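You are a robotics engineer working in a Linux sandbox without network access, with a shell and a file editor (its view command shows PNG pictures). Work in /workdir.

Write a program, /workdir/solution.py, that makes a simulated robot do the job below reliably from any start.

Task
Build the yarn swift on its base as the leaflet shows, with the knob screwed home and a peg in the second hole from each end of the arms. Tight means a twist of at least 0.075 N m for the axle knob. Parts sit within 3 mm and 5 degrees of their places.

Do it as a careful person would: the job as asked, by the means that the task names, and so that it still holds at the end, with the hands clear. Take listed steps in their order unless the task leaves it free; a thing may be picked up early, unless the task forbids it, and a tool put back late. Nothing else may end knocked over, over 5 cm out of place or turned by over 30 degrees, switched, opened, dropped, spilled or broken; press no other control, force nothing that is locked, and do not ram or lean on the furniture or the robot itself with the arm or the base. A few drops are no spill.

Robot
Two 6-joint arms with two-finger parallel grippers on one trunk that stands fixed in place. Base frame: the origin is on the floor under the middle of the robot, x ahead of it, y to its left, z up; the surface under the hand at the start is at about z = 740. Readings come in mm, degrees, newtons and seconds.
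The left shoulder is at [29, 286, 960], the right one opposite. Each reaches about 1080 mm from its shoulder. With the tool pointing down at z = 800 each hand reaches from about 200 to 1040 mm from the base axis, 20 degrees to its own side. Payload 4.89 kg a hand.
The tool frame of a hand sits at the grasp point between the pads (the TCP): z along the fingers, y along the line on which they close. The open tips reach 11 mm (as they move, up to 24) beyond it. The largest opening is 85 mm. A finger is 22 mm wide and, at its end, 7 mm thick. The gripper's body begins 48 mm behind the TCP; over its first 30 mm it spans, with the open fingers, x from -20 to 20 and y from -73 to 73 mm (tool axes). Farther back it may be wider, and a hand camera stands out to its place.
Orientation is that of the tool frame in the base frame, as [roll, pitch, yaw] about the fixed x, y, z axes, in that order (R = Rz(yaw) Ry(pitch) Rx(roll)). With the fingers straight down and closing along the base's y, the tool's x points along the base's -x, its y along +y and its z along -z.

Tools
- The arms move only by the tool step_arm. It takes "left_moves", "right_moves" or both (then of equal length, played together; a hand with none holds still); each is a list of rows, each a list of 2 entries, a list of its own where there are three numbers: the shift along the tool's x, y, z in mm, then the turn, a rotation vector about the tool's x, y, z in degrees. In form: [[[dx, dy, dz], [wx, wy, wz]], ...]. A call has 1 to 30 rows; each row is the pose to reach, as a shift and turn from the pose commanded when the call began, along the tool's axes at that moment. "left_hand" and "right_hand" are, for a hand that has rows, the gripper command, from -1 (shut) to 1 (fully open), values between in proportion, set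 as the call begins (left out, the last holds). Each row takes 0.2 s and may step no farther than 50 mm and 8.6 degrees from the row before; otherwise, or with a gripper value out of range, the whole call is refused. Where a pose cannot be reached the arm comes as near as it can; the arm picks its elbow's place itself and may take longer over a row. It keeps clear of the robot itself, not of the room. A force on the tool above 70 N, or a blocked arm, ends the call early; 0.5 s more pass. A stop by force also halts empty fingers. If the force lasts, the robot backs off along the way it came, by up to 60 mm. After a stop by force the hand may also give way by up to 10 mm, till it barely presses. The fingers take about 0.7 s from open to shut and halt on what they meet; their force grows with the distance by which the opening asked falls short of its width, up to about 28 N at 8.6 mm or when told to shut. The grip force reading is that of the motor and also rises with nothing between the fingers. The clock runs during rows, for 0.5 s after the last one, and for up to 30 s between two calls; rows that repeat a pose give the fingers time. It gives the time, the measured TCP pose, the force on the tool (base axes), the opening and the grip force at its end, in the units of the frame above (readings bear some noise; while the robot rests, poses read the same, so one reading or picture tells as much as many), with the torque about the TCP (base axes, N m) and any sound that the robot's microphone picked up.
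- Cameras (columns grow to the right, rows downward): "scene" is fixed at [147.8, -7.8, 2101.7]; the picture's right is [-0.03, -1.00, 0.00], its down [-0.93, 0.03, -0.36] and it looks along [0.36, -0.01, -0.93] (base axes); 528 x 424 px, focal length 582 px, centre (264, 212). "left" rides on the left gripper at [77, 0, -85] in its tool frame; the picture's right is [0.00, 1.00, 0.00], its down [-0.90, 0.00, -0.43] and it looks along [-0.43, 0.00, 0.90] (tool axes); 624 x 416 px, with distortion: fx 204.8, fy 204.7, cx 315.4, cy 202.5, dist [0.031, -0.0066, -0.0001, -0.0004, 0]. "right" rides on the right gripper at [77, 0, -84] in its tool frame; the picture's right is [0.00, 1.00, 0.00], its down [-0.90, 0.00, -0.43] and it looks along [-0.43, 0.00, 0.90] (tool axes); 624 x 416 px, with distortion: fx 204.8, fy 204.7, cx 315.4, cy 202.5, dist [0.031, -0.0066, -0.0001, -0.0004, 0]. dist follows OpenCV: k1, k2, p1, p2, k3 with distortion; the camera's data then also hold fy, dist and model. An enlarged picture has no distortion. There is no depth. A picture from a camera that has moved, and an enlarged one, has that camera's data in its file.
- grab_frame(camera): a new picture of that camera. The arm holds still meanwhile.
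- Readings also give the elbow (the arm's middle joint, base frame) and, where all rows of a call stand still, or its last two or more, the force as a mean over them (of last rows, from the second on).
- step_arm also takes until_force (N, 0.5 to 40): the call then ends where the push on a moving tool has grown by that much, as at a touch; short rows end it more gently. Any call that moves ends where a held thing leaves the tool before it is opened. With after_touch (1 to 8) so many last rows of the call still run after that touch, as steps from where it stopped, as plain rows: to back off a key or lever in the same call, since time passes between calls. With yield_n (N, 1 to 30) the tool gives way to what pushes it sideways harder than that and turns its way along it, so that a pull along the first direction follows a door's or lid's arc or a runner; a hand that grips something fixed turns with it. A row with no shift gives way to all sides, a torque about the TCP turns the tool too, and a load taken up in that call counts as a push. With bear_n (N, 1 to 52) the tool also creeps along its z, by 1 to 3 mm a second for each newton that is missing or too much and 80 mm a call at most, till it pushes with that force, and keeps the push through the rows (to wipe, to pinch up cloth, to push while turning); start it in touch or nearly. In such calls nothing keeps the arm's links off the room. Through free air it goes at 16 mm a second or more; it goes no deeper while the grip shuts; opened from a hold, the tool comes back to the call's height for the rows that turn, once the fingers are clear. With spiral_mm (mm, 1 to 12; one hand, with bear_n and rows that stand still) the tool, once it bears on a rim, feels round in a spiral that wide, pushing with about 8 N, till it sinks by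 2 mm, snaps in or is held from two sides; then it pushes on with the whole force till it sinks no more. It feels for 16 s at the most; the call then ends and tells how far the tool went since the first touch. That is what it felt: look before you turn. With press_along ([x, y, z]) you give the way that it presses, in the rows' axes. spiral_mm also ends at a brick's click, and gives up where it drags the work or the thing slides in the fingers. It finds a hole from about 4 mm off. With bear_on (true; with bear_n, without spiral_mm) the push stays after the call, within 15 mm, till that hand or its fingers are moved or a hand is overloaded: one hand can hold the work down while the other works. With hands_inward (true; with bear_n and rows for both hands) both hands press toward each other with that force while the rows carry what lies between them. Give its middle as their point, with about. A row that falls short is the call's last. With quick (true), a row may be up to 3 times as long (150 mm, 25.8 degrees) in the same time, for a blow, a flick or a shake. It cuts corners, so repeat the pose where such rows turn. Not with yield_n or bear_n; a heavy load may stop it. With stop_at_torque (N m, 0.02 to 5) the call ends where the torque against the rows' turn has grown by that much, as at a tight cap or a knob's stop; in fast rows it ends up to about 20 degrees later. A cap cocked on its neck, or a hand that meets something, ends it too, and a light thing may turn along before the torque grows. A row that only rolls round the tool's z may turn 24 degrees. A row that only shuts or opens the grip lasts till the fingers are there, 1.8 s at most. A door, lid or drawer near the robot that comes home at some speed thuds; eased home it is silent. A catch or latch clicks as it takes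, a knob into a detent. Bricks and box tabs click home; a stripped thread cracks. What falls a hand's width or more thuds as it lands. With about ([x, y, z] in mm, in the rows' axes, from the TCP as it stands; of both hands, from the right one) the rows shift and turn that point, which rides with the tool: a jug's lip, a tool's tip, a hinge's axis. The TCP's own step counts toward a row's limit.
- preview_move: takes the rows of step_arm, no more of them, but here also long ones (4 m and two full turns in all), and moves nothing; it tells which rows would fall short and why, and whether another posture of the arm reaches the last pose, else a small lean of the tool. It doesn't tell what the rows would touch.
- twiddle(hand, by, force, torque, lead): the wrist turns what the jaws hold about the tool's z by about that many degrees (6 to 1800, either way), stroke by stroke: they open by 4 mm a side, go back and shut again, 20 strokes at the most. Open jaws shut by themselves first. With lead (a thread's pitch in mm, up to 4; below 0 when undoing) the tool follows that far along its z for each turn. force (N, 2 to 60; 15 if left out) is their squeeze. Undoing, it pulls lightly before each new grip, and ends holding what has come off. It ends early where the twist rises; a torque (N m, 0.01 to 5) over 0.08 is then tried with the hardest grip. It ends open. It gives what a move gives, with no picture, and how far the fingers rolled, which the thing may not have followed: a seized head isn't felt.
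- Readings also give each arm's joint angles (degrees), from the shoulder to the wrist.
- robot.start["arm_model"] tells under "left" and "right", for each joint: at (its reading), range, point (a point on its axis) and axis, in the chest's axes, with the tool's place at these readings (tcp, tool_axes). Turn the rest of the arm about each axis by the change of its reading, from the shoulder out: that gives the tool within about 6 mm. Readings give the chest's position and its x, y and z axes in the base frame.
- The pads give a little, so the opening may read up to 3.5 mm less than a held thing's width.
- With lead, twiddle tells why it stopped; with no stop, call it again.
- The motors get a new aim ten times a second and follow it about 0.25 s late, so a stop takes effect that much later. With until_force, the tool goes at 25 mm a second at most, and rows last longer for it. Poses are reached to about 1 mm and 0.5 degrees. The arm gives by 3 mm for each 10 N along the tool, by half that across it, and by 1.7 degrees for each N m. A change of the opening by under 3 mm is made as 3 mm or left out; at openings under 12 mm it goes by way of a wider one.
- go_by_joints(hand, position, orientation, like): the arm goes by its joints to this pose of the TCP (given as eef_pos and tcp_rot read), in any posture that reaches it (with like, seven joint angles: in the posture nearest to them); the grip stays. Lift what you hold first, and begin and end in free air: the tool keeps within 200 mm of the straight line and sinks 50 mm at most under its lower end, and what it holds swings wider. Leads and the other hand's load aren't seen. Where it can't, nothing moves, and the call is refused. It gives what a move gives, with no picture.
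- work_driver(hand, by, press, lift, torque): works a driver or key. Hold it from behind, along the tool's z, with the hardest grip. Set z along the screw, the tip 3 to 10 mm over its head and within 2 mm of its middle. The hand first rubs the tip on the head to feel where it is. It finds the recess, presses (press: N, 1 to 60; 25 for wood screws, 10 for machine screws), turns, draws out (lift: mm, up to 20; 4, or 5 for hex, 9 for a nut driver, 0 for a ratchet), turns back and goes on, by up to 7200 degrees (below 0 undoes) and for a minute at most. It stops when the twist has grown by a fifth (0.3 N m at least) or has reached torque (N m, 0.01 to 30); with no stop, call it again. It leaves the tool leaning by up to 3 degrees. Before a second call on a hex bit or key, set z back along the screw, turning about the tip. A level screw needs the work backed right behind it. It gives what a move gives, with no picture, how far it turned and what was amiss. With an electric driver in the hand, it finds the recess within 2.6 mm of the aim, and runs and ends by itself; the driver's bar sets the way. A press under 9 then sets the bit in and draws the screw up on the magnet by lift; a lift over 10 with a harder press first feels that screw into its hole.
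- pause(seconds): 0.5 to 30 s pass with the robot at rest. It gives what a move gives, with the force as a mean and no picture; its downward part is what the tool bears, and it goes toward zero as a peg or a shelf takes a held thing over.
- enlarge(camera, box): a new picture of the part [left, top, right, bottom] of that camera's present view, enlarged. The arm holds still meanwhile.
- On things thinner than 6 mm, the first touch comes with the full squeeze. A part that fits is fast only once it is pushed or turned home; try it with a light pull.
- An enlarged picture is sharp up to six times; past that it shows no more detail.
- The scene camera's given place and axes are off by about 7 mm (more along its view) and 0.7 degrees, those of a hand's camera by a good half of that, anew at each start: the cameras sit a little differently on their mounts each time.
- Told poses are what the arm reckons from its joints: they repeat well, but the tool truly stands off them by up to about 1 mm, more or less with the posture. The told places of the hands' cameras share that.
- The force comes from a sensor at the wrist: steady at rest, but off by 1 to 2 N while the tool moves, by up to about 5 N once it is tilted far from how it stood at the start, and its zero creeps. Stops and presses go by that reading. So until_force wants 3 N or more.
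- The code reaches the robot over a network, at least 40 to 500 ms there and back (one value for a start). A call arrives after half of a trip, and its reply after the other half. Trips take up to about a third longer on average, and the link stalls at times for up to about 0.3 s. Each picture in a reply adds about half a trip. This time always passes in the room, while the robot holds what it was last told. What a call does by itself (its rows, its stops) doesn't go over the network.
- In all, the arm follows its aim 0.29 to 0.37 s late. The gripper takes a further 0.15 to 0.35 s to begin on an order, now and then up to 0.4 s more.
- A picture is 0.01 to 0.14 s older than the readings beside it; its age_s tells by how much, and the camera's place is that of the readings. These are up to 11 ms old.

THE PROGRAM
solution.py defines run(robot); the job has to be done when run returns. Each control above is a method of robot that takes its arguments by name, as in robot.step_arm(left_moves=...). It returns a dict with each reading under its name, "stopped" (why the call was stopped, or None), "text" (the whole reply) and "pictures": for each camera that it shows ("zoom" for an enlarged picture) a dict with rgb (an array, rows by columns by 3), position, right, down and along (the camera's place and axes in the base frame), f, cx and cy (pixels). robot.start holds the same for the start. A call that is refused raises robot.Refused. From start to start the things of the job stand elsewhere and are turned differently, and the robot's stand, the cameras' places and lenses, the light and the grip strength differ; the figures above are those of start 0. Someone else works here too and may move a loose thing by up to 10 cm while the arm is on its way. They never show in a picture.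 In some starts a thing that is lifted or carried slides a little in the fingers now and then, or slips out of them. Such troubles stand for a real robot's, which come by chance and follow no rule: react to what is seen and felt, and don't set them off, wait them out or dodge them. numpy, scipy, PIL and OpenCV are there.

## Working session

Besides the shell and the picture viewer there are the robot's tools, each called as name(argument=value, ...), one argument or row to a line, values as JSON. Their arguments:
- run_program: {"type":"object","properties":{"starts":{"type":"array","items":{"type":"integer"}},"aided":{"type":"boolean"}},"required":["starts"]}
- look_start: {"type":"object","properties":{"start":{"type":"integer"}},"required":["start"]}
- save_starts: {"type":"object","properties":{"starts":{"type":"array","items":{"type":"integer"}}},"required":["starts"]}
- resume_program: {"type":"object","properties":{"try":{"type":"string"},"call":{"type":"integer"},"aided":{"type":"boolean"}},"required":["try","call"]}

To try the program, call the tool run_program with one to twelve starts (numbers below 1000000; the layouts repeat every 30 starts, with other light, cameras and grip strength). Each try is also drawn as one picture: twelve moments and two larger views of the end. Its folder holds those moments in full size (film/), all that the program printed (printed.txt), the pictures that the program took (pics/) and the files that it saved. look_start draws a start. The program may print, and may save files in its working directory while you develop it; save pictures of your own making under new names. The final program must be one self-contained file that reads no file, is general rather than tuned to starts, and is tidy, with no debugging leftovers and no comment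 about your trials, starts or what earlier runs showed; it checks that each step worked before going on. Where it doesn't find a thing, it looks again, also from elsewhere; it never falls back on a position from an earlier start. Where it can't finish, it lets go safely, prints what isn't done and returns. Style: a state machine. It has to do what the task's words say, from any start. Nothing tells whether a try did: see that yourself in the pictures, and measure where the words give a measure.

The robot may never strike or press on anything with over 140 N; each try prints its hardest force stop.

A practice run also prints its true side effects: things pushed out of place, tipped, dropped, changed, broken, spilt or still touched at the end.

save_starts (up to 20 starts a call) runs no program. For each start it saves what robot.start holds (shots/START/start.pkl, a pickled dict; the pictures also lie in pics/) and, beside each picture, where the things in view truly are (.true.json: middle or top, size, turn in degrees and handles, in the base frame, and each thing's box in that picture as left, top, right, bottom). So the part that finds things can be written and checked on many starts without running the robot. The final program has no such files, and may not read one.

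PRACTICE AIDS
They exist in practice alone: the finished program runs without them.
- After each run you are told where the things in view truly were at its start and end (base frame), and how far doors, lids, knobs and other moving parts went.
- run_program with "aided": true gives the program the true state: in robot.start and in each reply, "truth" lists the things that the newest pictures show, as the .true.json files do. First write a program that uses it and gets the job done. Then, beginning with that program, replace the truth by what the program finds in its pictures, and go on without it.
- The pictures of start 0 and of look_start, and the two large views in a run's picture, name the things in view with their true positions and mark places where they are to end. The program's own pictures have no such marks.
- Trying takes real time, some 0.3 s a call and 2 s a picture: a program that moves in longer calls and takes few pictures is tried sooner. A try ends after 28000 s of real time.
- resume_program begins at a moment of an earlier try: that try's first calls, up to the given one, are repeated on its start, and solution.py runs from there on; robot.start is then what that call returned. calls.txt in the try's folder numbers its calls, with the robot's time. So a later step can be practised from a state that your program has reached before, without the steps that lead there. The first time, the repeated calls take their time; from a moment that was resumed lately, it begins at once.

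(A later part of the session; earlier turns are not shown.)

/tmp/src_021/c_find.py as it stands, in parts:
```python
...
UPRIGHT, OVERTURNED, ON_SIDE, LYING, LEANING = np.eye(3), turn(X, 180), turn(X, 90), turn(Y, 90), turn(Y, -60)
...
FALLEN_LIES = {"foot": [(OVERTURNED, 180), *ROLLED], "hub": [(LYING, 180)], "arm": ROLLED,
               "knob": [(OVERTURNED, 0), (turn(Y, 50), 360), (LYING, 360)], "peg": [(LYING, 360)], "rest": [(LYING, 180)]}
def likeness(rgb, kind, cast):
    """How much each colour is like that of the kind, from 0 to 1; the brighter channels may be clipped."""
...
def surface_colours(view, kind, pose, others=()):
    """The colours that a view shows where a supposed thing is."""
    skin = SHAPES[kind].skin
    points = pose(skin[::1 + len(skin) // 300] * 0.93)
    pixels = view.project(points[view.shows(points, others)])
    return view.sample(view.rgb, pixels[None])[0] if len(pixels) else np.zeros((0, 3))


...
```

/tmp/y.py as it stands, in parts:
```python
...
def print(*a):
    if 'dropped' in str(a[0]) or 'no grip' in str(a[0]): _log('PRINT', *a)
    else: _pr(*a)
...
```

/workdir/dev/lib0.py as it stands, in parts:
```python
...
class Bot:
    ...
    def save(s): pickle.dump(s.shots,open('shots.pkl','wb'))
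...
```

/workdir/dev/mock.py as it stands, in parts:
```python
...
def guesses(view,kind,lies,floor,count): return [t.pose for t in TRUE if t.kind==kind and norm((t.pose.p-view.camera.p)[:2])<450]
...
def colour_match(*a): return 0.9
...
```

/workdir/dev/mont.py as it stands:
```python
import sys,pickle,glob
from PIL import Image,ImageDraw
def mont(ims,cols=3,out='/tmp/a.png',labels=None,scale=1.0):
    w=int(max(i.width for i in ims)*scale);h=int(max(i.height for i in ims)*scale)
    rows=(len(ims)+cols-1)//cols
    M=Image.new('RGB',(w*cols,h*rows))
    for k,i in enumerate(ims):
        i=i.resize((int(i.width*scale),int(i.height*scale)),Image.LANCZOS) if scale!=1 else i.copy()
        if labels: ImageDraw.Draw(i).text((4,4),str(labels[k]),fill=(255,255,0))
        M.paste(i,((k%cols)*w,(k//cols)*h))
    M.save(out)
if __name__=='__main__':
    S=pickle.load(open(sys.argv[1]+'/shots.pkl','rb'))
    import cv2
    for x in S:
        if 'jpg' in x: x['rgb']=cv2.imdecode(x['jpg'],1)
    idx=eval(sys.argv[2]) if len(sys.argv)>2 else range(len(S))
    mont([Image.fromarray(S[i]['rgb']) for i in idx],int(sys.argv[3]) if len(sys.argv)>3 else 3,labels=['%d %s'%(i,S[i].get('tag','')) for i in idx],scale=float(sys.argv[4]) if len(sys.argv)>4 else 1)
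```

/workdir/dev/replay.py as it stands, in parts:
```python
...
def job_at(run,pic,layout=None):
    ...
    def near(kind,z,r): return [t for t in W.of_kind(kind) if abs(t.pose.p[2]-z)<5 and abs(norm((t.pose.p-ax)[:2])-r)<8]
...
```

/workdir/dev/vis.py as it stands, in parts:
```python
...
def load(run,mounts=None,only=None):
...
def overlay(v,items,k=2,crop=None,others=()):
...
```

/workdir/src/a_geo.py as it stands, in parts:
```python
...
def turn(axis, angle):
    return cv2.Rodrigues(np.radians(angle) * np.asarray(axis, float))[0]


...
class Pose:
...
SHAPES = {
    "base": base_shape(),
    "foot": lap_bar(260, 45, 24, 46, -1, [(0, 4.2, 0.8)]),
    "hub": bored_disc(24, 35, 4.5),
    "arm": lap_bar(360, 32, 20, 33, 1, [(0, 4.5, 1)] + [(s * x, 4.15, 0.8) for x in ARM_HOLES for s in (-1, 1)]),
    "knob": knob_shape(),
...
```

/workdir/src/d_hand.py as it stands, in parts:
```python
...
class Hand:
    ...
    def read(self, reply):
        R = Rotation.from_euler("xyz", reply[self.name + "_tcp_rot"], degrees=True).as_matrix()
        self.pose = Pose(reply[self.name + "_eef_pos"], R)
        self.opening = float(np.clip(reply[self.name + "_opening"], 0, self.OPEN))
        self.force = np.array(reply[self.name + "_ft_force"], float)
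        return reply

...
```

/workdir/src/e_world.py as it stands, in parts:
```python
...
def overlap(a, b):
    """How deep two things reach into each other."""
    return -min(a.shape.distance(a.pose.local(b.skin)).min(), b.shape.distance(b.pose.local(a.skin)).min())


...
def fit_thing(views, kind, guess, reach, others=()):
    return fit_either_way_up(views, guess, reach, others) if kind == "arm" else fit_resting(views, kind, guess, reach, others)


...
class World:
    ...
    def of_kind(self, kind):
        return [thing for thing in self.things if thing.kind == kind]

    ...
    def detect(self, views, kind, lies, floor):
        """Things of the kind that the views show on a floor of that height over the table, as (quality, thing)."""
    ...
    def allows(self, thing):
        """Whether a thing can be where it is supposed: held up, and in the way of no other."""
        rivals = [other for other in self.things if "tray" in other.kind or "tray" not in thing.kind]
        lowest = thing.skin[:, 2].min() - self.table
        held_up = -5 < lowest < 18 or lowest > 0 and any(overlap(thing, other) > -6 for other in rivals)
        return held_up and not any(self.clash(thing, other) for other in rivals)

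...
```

View /tmp/a.png

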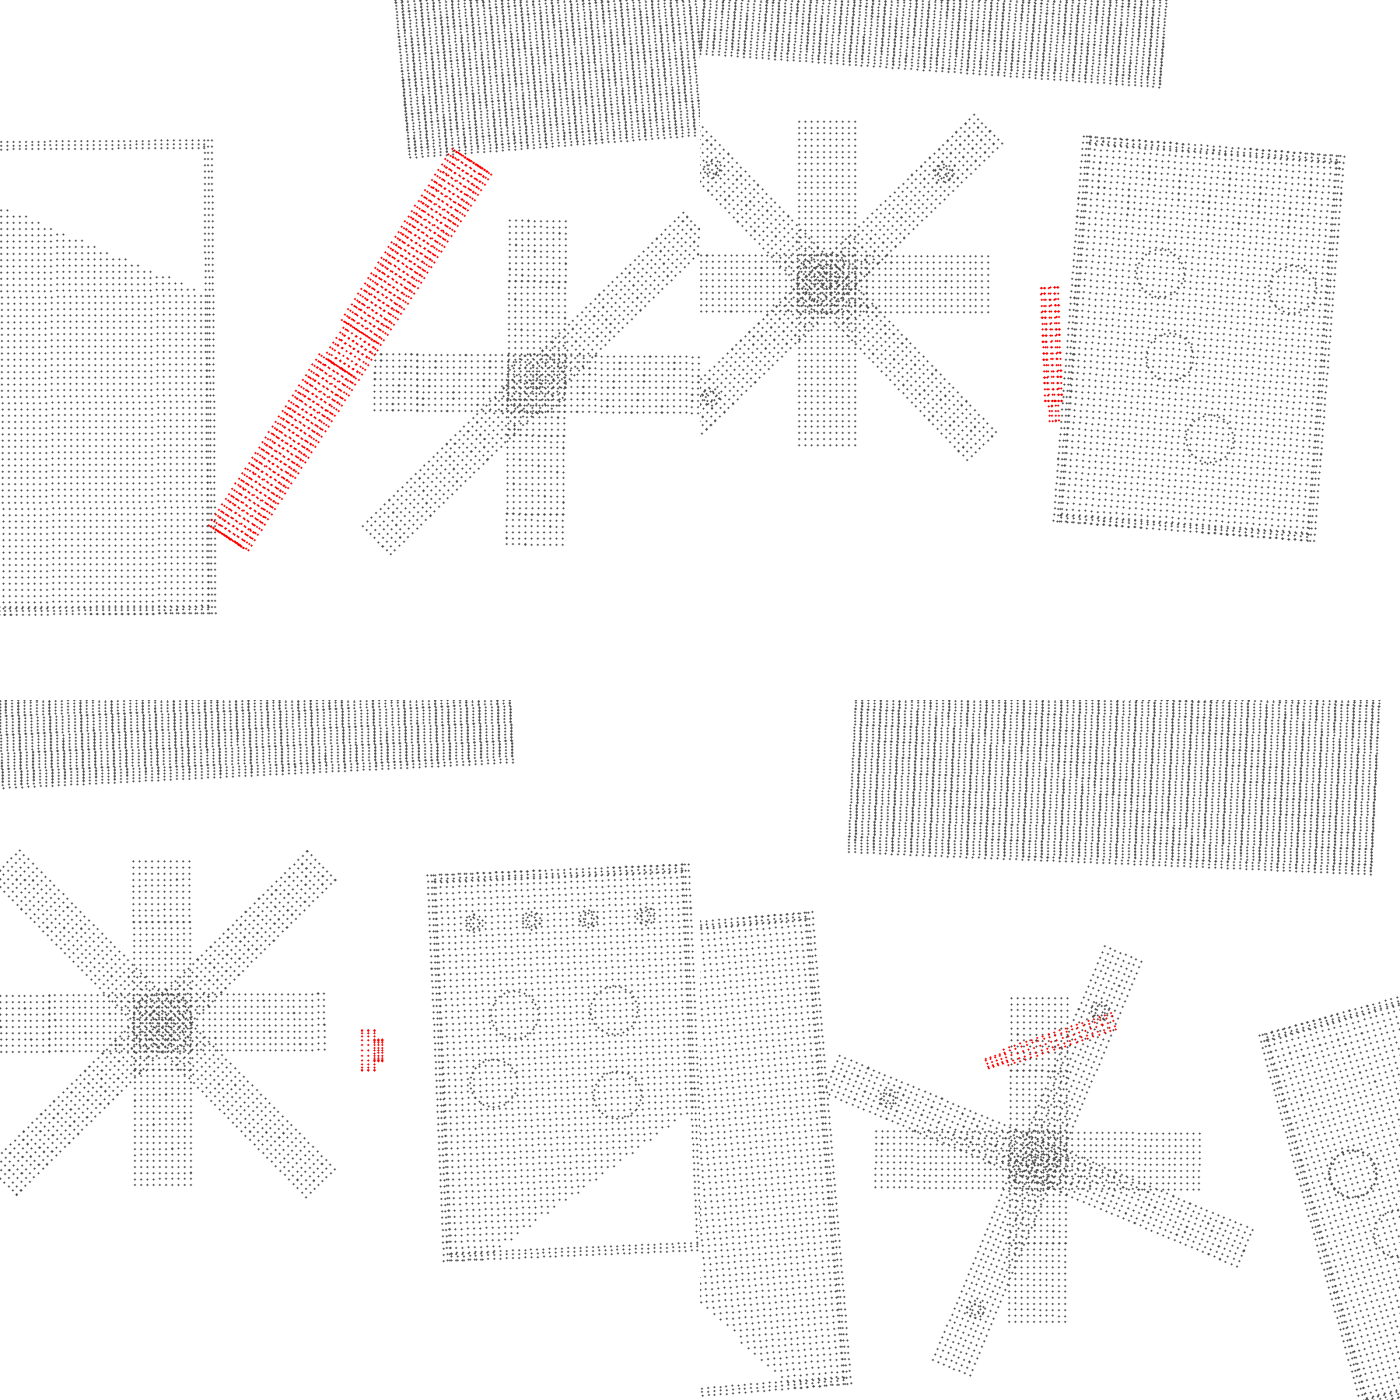

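```bash
cd /workdir && f(){ sed -n $2 runs/026_start$1/log.txt | sed 's/\[0\.[0-9]*, [0-9., ]*\] //' | cut -c1-330; echo; }; f 98 232,285p | grep -v "choose\|recover"; python dev/mont.py runs/026_start95 "[231,232,233,234,249,251]" 3 0.8
```

```text
[421 1093s]   hold s0.79/0.79 [ 0.56 -0.1  54.68] d [-0.06 -0.1   0.08] [-0.19 -0.03  0.  ] alt [-0.08 -0.09  0.12] [-0.21 -0.03 -0.  ] T[1.3 0.2 0.8] y-90.0 t0
[421 1093s] == peg 2 align right pic 140
[423 1097s]   . step_arm {'right_hand': -0.388235294117647} [754.3, -182.1, 987.9] F [1.0, -0.4, -0.7] T op 26.4  ['heard: thud']
[425 1100s]   DROP peg 2 [ 754.3 -182.2  988. ]
[425 1100s] PRINT peg 2: dropped
[426 1102s] == peg 2 search right pic 140
[430 1106s]   suspects peg [809.9  -21.14 746.89] y125.6 ax[-33.6  46.4] TRUTH [([747.0, -201.0, 807.0], -90.0, 0), ([726.0, -248.0, 815.0], -58.0, 24), ([745.0, 139.0, 858.0], -57.0, 0), ([808.0, -22.0, 747.0], 36.0, 90)]
[434 1117s]   refit peg True s0.62 n208 [809.35 -21.16 747.09] y105.3 ax[-35.   45.2] d [-0.55 -0.01  0.21] T[1.3 0.8 0.1] y36.0 t90
[434 1117s] == peg 2 inspect right pic 144
[438 1122s]   refit peg True s0.76 n225 [ 747.89 -200.98  808.97] y1.4 ax[-0.1 -0. ] d [-0.57 -0.91  0.96] T[0.9 0.  2. ] y-90.0 t0
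[438 1122s]   plan right peg [ 747.89 -200.98  808.97] y1.4 ax[-0.1 -0. ] grip 0
[438 1122s] == peg 2 grasp right pic 146
[440 1125s]   refit peg True s0.80 n112  [ 747.88 -201.05  808.89] y1.4 ax[-0.1 -0.1] d [-0.   -0.07 -0.08] T[ 0.9 -0.   1.9] y-90.0 t0
[441 1128s]   . step_arm {'until_force': 7} [748.1, -201.3, 863.6] F [1.0, 0.0, -0.3] T op 32.0  
[445 1134s]   hold s0.79/0.79 [ 0.4  -0.13 54.84] d [ 0.02 -0.13  0.13] [-0.22 -0.09  0.  ] alt [-0.05 -0.13  0.27] [-0.24 -0.07 -0.  ] T[ 1.1 -0.6  1.1] y-90.0 t0
[445 1134s] == peg 2 align right pic 148
[449 1139s]   refit arm True s0.70 n473  [652.55  47.71 809.99] y134.9 ax[-0.1  0.1] d [-0.22 -0.41 -0.69] T[ 0.5 -0.3  1. ] y-46.0 t0
[451 1141s]   hold s0.72/0.72 [ 0.44 -0.14 54.86] d [ 0.04 -0.01  0.02] [-0.03  0.02  0.  ] alt [ 0.01 -0.01  0.08] [-0.05  0.04 -0.  ] T[ 0.7 -0.4  1.1] y-76.0 t0
[454 1147s]   settle x3 goal [744.43 -43.86 934.57] miss [-0.03 -0.24  0.43] [-0.03  0.12 -0.05] slack/roll [112.88  -4.9 ]
[454 1147s] == peg 2 insert right pic 151
[455 1149s]   . step_arm {'until_force': 5} [745.2, -43.5, 909.3] F [0.8, -0.8, 3.6] T op 13.6  
[455 1149s] == peg 2 release right pic 151
[458 1155s] == peg 2 check right pic 151
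[462 1159s]   refit peg True s0.76 n225 [744.38 -43.79 859.82] y0.0 ax[-0.1 -0.1] d [0.15 0.66 1.1 ] T[0.4 0.2 1.8] y-76.0 t0
[462 1159s] == peg 3 inspect right pic 153
[466 1166s]   refit peg False s0.27 n269 [ 777.46 -366.77  765.62] y119.0 ax[ 11.1 -40.1]v d [-2.23  0.46 -7.63] T[  53.5 -118.8  -48.4] y-59.0 t27
[466 1166s] == peg 3 search right pic 155
[470 1172s]   suspects peg [ 820.45 -655.33  745.92] y-0.0 ax[57.3  0.8]; [ 846.18 -654.54  746.5 ] y-0.2 ax[57.3  0.9] TRUTH [([744.0, -44.0, 858.0], -76.0, 0), ([724.0, -248.0, 814.0], -59.0, 27), ([743.0, 140.0, 858.0], -55.0, 0), ([808.0, -22.0, 747.0], 36.0, 90)]
[474 1182s]   refit peg False s0.45 n265 [ 834.54 -656.08  744.77] y-0.0 ax[57.3  0.3] d [14.09 -0.75 -1.15] T[ 110.5 -408.1  -69.2] y-59.0 t27
[478 1187s]   refit peg False s0.47 n278 [ 863.28 -656.05  743.87] y-112.6 ax[-57.3   0.7] d [17.1  -1.52 -2.63] T[ 139.3 -408.1  -70.1] y-59.0 t27
[482 1192s]   suspects peg [ 773.6  -703.1   749.43] y9.2 ax[  2.8 -57.2]v; [ 774.2  -717.92  749.19] y11.7 ax[  3.4 -57.2]v TRUTH [([744.0, -44.0, 858.0], -76.0, 0), ([724.0, -248.0, 814.0], -59.0, 27), ([743.0, 140.0, 858.0], -55.0, 0), ([808.0, -22.0, 747.0], 36.0, 90)]
[486 1203s]   refit peg False s0.29 n215 [ 771.46 -718.36  749.84] y-4.6 ax[-2.3 57.2]v d [ -2.13 -15.26   0.41] T[  47.5 -470.4  -64.2] y-59.0 t27
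[490 1207s]   refit peg False s0.31 n171 [ 771.93 -702.33  744.56] y7.2 ax[  0.1 -57.3]v d [-2.27 15.59 -4.63] T[  47.9 -454.3  -69.4] y-59.0 t27
[494 1213s]   suspects peg  TRUTH [([744.0, -44.0, 858.0], -76.0, 0), ([724.0, -248.0, 814.0], -59.0, 27), ([743.0, 140.0, 858.0], -55.0, 0), ([808.0, -22.0, 747.0], 36.0, 90)]
[498 1225s]   suspects peg [ 256.41 -652.94  762.41] y12.4 ax[ -0.4 -57.3]v TRUTH [([744.0, -44.0, 858.0], -76.0, 0), ([724.0, -248.0, 814.0], -59.0, 27), ([743.0, 140.0, 858.0], -55.0, 0), ([808.0, -22.0, 747.0], 36.0, 90)]
[502 1235s]   refit peg False s0.32 n275 [ 252.04 -671.79  755.99] y-92.7 ax[-3.1 57. ]v d [ -4.38 -18.84  -6.42] T[-472.  -423.8  -58. ] y-59.0 t27
[506 1241s]   suspects peg  TRUTH [([744.0, -44.0, 858.0], -76.0, 0), ([724.0, -248.0, 814.0], -59.0, 27), ([743.0, 140.0, 858.0], -55.0, 0), ([808.0, -22.0, 747.0], 36.0, 90)]
[511 1258s]   suspects peg [769.57 -98.94 809.59] y-0.0 ax[-0. -0.]; [ 738.21 -293.24  777.04] y88.7 ax[ -0.7 -57.3]v; [ 421.94 -177.08  750.04] y89.5 ax[ 0.5 57.3]; [ 422.63 -170.74  751.2 ] y-91.6 ax[ 0.4 57.3]v TRUTH [([744.0, -44.0, 858.0], -76.0, 0), ([724.0, -248.0, 814.0], -59.0, 27), ([743.0, 140.0, 858.0], -55.0, 0), ([
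[515 1269s]   refit peg True s0.65 n52 [769.29 -98.97 809.66] y-0.0 ax[0. 0.] d [-0.28 -0.04  0.07] T[ 25.3 -55.  -48.3] y-76.0 t0
[516 1274s] == peg 3 inspect right pic 179
[520 1280s]   refit peg False s0.16 n118 [770.13 -98.96 808.43] y-2.2 ax[-16.4 -13.8] d [ 0.84  0.02 -1.23] T[ 26.1 -55.  -49.6] y-76.0 t0
[520 1280s] == peg 3 search right pic 181
[524 1286s]   suspects peg [806.43 -24.1  759.64] y83.4 ax[-35.8  43.8] TRUTH [([744.0, -44.0, 858.0], -76.0, 0), ([724.0, -248.0, 814.0], -59.0, 27), ([743.0, 140.0, 858.0], -55.0, 0), ([808.0, -22.0, 747.0], 36.0, 90)]
[528 1296s]   refit peg True s0.61 n224 [810.64 -21.81 745.27] y-53.5 ax[-33.8  46.2]v d [  4.2    2.29 -14.38] T[ 2.6  0.2 -1.7] y36.0 t90
[532 1301s]   suspects peg  TRUTH [([744.0, -44.0, 858.0], -76.0, 0), ([724.0, -248.0, 814.0], -59.0, 27), ([743.0, 140.0, 858.0], -55.0, 0), ([808.0, -22.0, 747.0], 36.0, 90)]
[537 1317s]   suspects peg [767.5  -96.03 811.39] y0.0 ax[-0. -0.]; [ 737.66 -292.4   777.72] y88.6 ax[ -1.1 -57.3]v; [ 423.61 -176.36  752.94] y89.8 ax[ 0.3 57.3]; [ 424.31 -173.05  754.17] y-91.1 ax[ 0.3 57.3]v TRUTH [([744.0, -44.0, 858.0], -76.0, 0), ([724.0, -248.0, 814.0], -59.0, 27), ([743.0, 140.0, 858.0], -55.0, 0), ([8
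[541 1328s]   refit peg True s0.71 n47 [767.37 -95.43 812.84] y0.0 ax[0. 0.] d [-0.13  0.6   1.45] T[ 23.4 -51.4 -45.2] y-76.0 t0
[542 1333s] == peg 3 inspect right pic 191
[546 1340s]   refit peg False s0.17 n220 [768.61 -94.89 815.74] y0.7 ax[-3.9 19.7] d [1.25 0.54 2.9 ] T[ 24.6 -50.9 -42.3] y-76.0 t0
```

View /tmp/a.png

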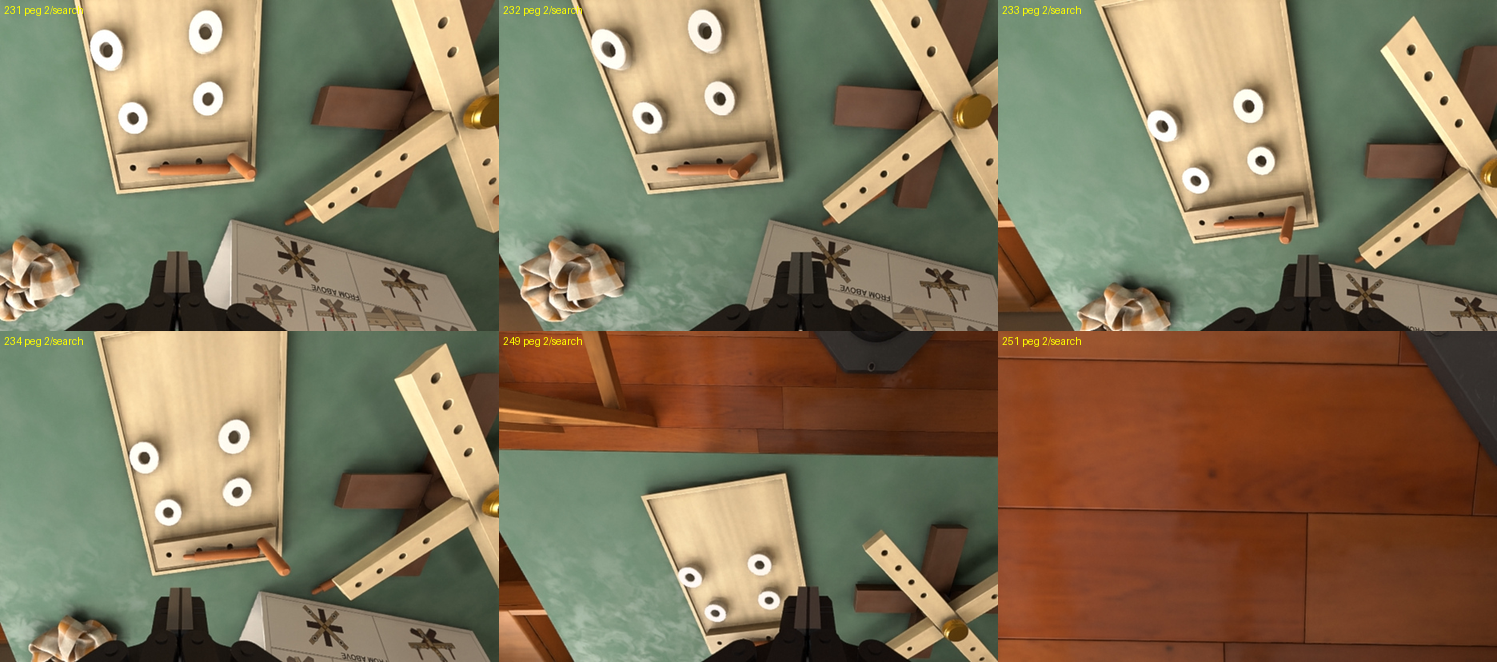

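```bash
cd /workdir && for d in runs/0{10,11,12,13,14,15,16,17,18,19,20,21,24,25,26}_*; do [ -f $d/log.txt ] && grep -H "PRINT.*held thing left" $d/log.txt | sed 's/.log.txt.*PRINT//; s/: the .*//' | tr '\n' ' '; done; echo; ls -d runs/0{10,11,12,13,14,15,16,17,18,19,20,21,24,25,26}_* | wc -l
cat > /tmp/t.py <<'E'
for f in ('vis','scene','replay'): exec(open('dev/%s.py'%f).read())
J=job_at('026_start95',231); V,_=load('026_start95',only=[231,232]); views=V[231:233]; W=J.world
print([ps(t.pose) for t in W.of_kind('peg')], ps(W.of_kind('fittings tray')[0].pose))
for floor in (4,24,79):
    for q,t in W.detect(views,'peg',FALLEN_LIES['peg'],floor): print(floor,round(q,2),ps(t.pose),W.allows(t),[(o.kind,round(overlap(t,o),1)) for o in W.things if overlap(t,o)>-6])
E
python /tmp/t.py
```

```text
runs/015_start0 lower arm runs/016_start13 yarn rest 4 runs/017_start0 lower arm runs/017_start6 knob runs/019_start10 lower arm runs/020_start43 cross foot runs/020_start46 knob runs/020_start47 yarn rest 3 runs/021_start70 cross foot runs/021_start70 upper arm runs/026_start90 hub runs/026_start90 knob runs/026_start90 knob runs/026_start90 knob runs/026_start95 peg 3 runs/026_start99 upper arm 
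69
['[793.42  90.98 858.61] yaw -1.03 ax [ 0.03 -0.04]', '[ 774.09 -237.62  807.65] yaw -0.00 ax [-0.03  0.02]'] [ 670.85 -324.05  749.19] yaw 9.16 ax [-0.04 -0.09]
4 0.46 [ 773.86 -237.54  807.62] yaw -0.04 ax [-0.06  0.01] False [('fittings tray', np.float64(8.8)), ('peg', np.float64(0.3))]
24 0.46 [ 773.86 -237.54  807.62] yaw -0.04 ax [-0.06  0.01] False [('fittings tray', np.float64(8.8)), ('peg', np.float64(0.3))]
```

```bash
cd /workdir && cat > /tmp/t.py <<'E'
for f in ('vis','scene','replay'): exec(open('dev/%s.py'%f).read())
J=job_at('026_start95',231); V,_=load('026_start95',only=[231,232]); views=V[231:233]; W=J.world
for floor in (4,24):
  for v in views:
    for g in guesses(v,'peg',FALLEN_LIES['peg'],W.table+floor,6):
        o=W.near(g.p); f=fit_thing(views,'peg',g,5,o); print(floor,ps(g),'->',ps(f.pose),round(f.score,2),f.points,round(colour_match(views,'peg',f.pose,o),2))
T=Pose([791,-296,775],turn(Z,95)@LYING)
f=fit_thing(views,'peg',T,5,W.near(T.p));print(ps(f.pose),f.score,colour_match(views,'peg',f.pose,[]),np.median(surface_colours(views[0],'peg',f.pose),axis=0),views[0].cast)
a=[overlay(v,[(SHAPES['peg'],f.pose)],3,(T.p,500,350)) for v in views]+[Image.fromarray((255*likeness(v.rgb,'peg',v.cast)).astype(np.uint8)).convert('RGB') for v in views]
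im=Image.new('RGB',(1250,770))
for i,x in enumerate(a): im.paste(x,(625*(i%2),350*(i//2)))
im.save('/tmp/a.png')
E
python /tmp/t.py
```

```text
4 [ 793.82 -287.03  751.3 ] yaw 91.94 ax [-1.94 57.26] -> [ 792.58 -287.07  751.02] yaw -88.22 ax [-3.48 57.19] 0.17 15 0.0
4 [ 791.32 -244.53  751.3 ] yaw -84.18 ax [  5.81 -57.  ] -> [ 790.79 -243.86  751.17] yaw -83.55 ax [  5.94 -56.99] 0.34 92 0.02
4 [808.82 -77.03 751.3 ] yaw 137.91 ax [-42.52  38.41] -> [809.59 -76.9  751.96] yaw 135.12 ax [-40.81  40.21] 0.59 63 0.03
4 [833.82 -94.53 751.3 ] yaw 143.02 ax [-45.77  34.47] -> [833.63 -93.16 749.97] yaw 140.72 ax [-44.72  35.82] 0.36 114 0.4
4 [1071.32 -629.53  751.3 ] yaw -12.67 ax [ 55.9  -12.57] -> [1073.92 -633.66  753.12] yaw -17.11 ax [ 54.87 -16.49] 0.28 190 0.07
4 [1013.82 -574.53  751.3 ] yaw -17.78 ax [ 54.56 -17.5 ] -> [1014.22 -575.33  748.47] yaw 154.58 ax [ 51.63 -24.85] 0.32 270 0.07
4 [ 798.08 -300.44  751.3 ] yaw -94.40 ax [ -4.39 -57.13] -> [ 809.16 -303.46  755.9 ] yaw -80.31 ax [  6.6  -56.91] 0.43 146 0.05
4 [ 790.58 -255.44  751.3 ] yaw -84.18 ax [  5.81 -57.  ] -> [ 788.25 -254.01  749.49] yaw -81.89 ax [  7.95 -56.74] 0.59 36 0.02
4 [1015.58 -592.94  751.3 ] yaw -38.21 ax [ 45.02 -35.44] -> [1020.92 -598.37  752.97] yaw -36.92 ax [ 46.28 -33.77] 0.36 269 0.08
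4 [ 988.08 -572.94  751.3 ] yaw -38.21 ax [ 45.02 -35.44] -> [ 985.83 -575.11  746.13] yaw -39.08 ax [ 44.71 -35.83] 0.33 271 0.07
4 [ 988.08 -500.44  751.3 ] yaw -165.90 ax [-55.57 -13.95] -> [ 982.91 -493.38  756.45] yaw -165.35 ax [-56.15 -10.31] 0.31 276 0.08
4 [1010.58 -545.44  751.3 ] yaw -73.96 ax [ 15.83 -55.07] -> [1010.59 -547.72  751.29] yaw -78.15 ax [ 11.66 -56.1 ] 0.24 268 0.16
24 [ 791.8  -292.63  771.3 ] yaw 91.94 ax [-1.94 57.26] -> [ 791.25 -296.36  775.08] yaw -84.84 ax [-5.27 57.05] 0.29 234 0.57
24 [ 786.8  -255.13  771.3 ] yaw -84.18 ax [  5.81 -57.  ] -> [ 789.13 -254.34  766.35] yaw -83.59 ax [  3.85 -55.91] 0.35 172 0.52
24 [804.3  -90.13 771.3 ] yaw 137.91 ax [-42.52  38.41] -> [804.86 -88.06 769.9 ] yaw 134.25 ax [-40.82  40.2 ] 0.64 77 0.06
24 [ 824.3  -105.13  771.3 ] yaw 143.02 ax [-45.77  34.47] -> [ 824.98 -101.29  773.54] yaw 144.75 ax [-46.72  33.17] 0.24 109 0.3
24 [814.3  159.87 771.3 ] yaw -145.47 ax [-47.2  -32.47] -> [811.71 159.27 769.34] yaw -144.15 ax [-46.57 -33.37] 0.83 2 0.0
24 [ 994.3  -557.63  771.3 ] yaw -33.10 ax [ 48.   -31.29] -> [ 992.89 -554.92  780.99] yaw -31.70 ax [ 49.05 -29.62] 0.33 269 0.11
24 [ 788.55 -291.05  771.3 ] yaw 97.05 ax [-7.03 56.86] -> [ 786.43 -292.24  766.96] yaw 98.06 ax [-7.82 56.76] 0.23 127 0.46
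24 [ 791.05 -321.05  771.3 ] yaw 91.94 ax [-1.94 57.26] -> [ 794.19 -320.44  769.65] yaw 92.65 ax [-3.11 57.21] 0.39 237 0.34
24 [ 786.05 -253.55  771.3 ] yaw -84.18 ax [  5.81 -57.  ] -> [ 786.74 -251.62  775.37] yaw 96.85 ax [  7.03 -56.86] 0.36 209 0.43
24 [1001.05 -568.55  771.3 ] yaw -27.99 ax [ 50.59 -26.89] -> [1002.58 -568.39  772.22] yaw -28.98 ax [ 50.47 -27.12] 0.32 271 0.1
24 [ 963.55 -541.05  771.3 ] yaw -38.21 ax [ 45.02 -35.44] -> [ 957.72 -531.93  782.34] yaw -38.65 ax [ 44.86 -35.64] 0.3 270 0.1
24 [ 993.55 -526.05  771.3 ] yaw -73.96 ax [ 15.83 -55.07] -> [ 992.15 -526.5   771.39] yaw -72.56 ax [ 16.25 -54.94] 0.28 267 0.18
[ 789.66 -296.52  774.64] yaw -87.58 ax [-2.46 57.24] 0.23252727831343728 0.5500270387746167 [164.87 101.59  58.8 ] [0.02 0.02]
```

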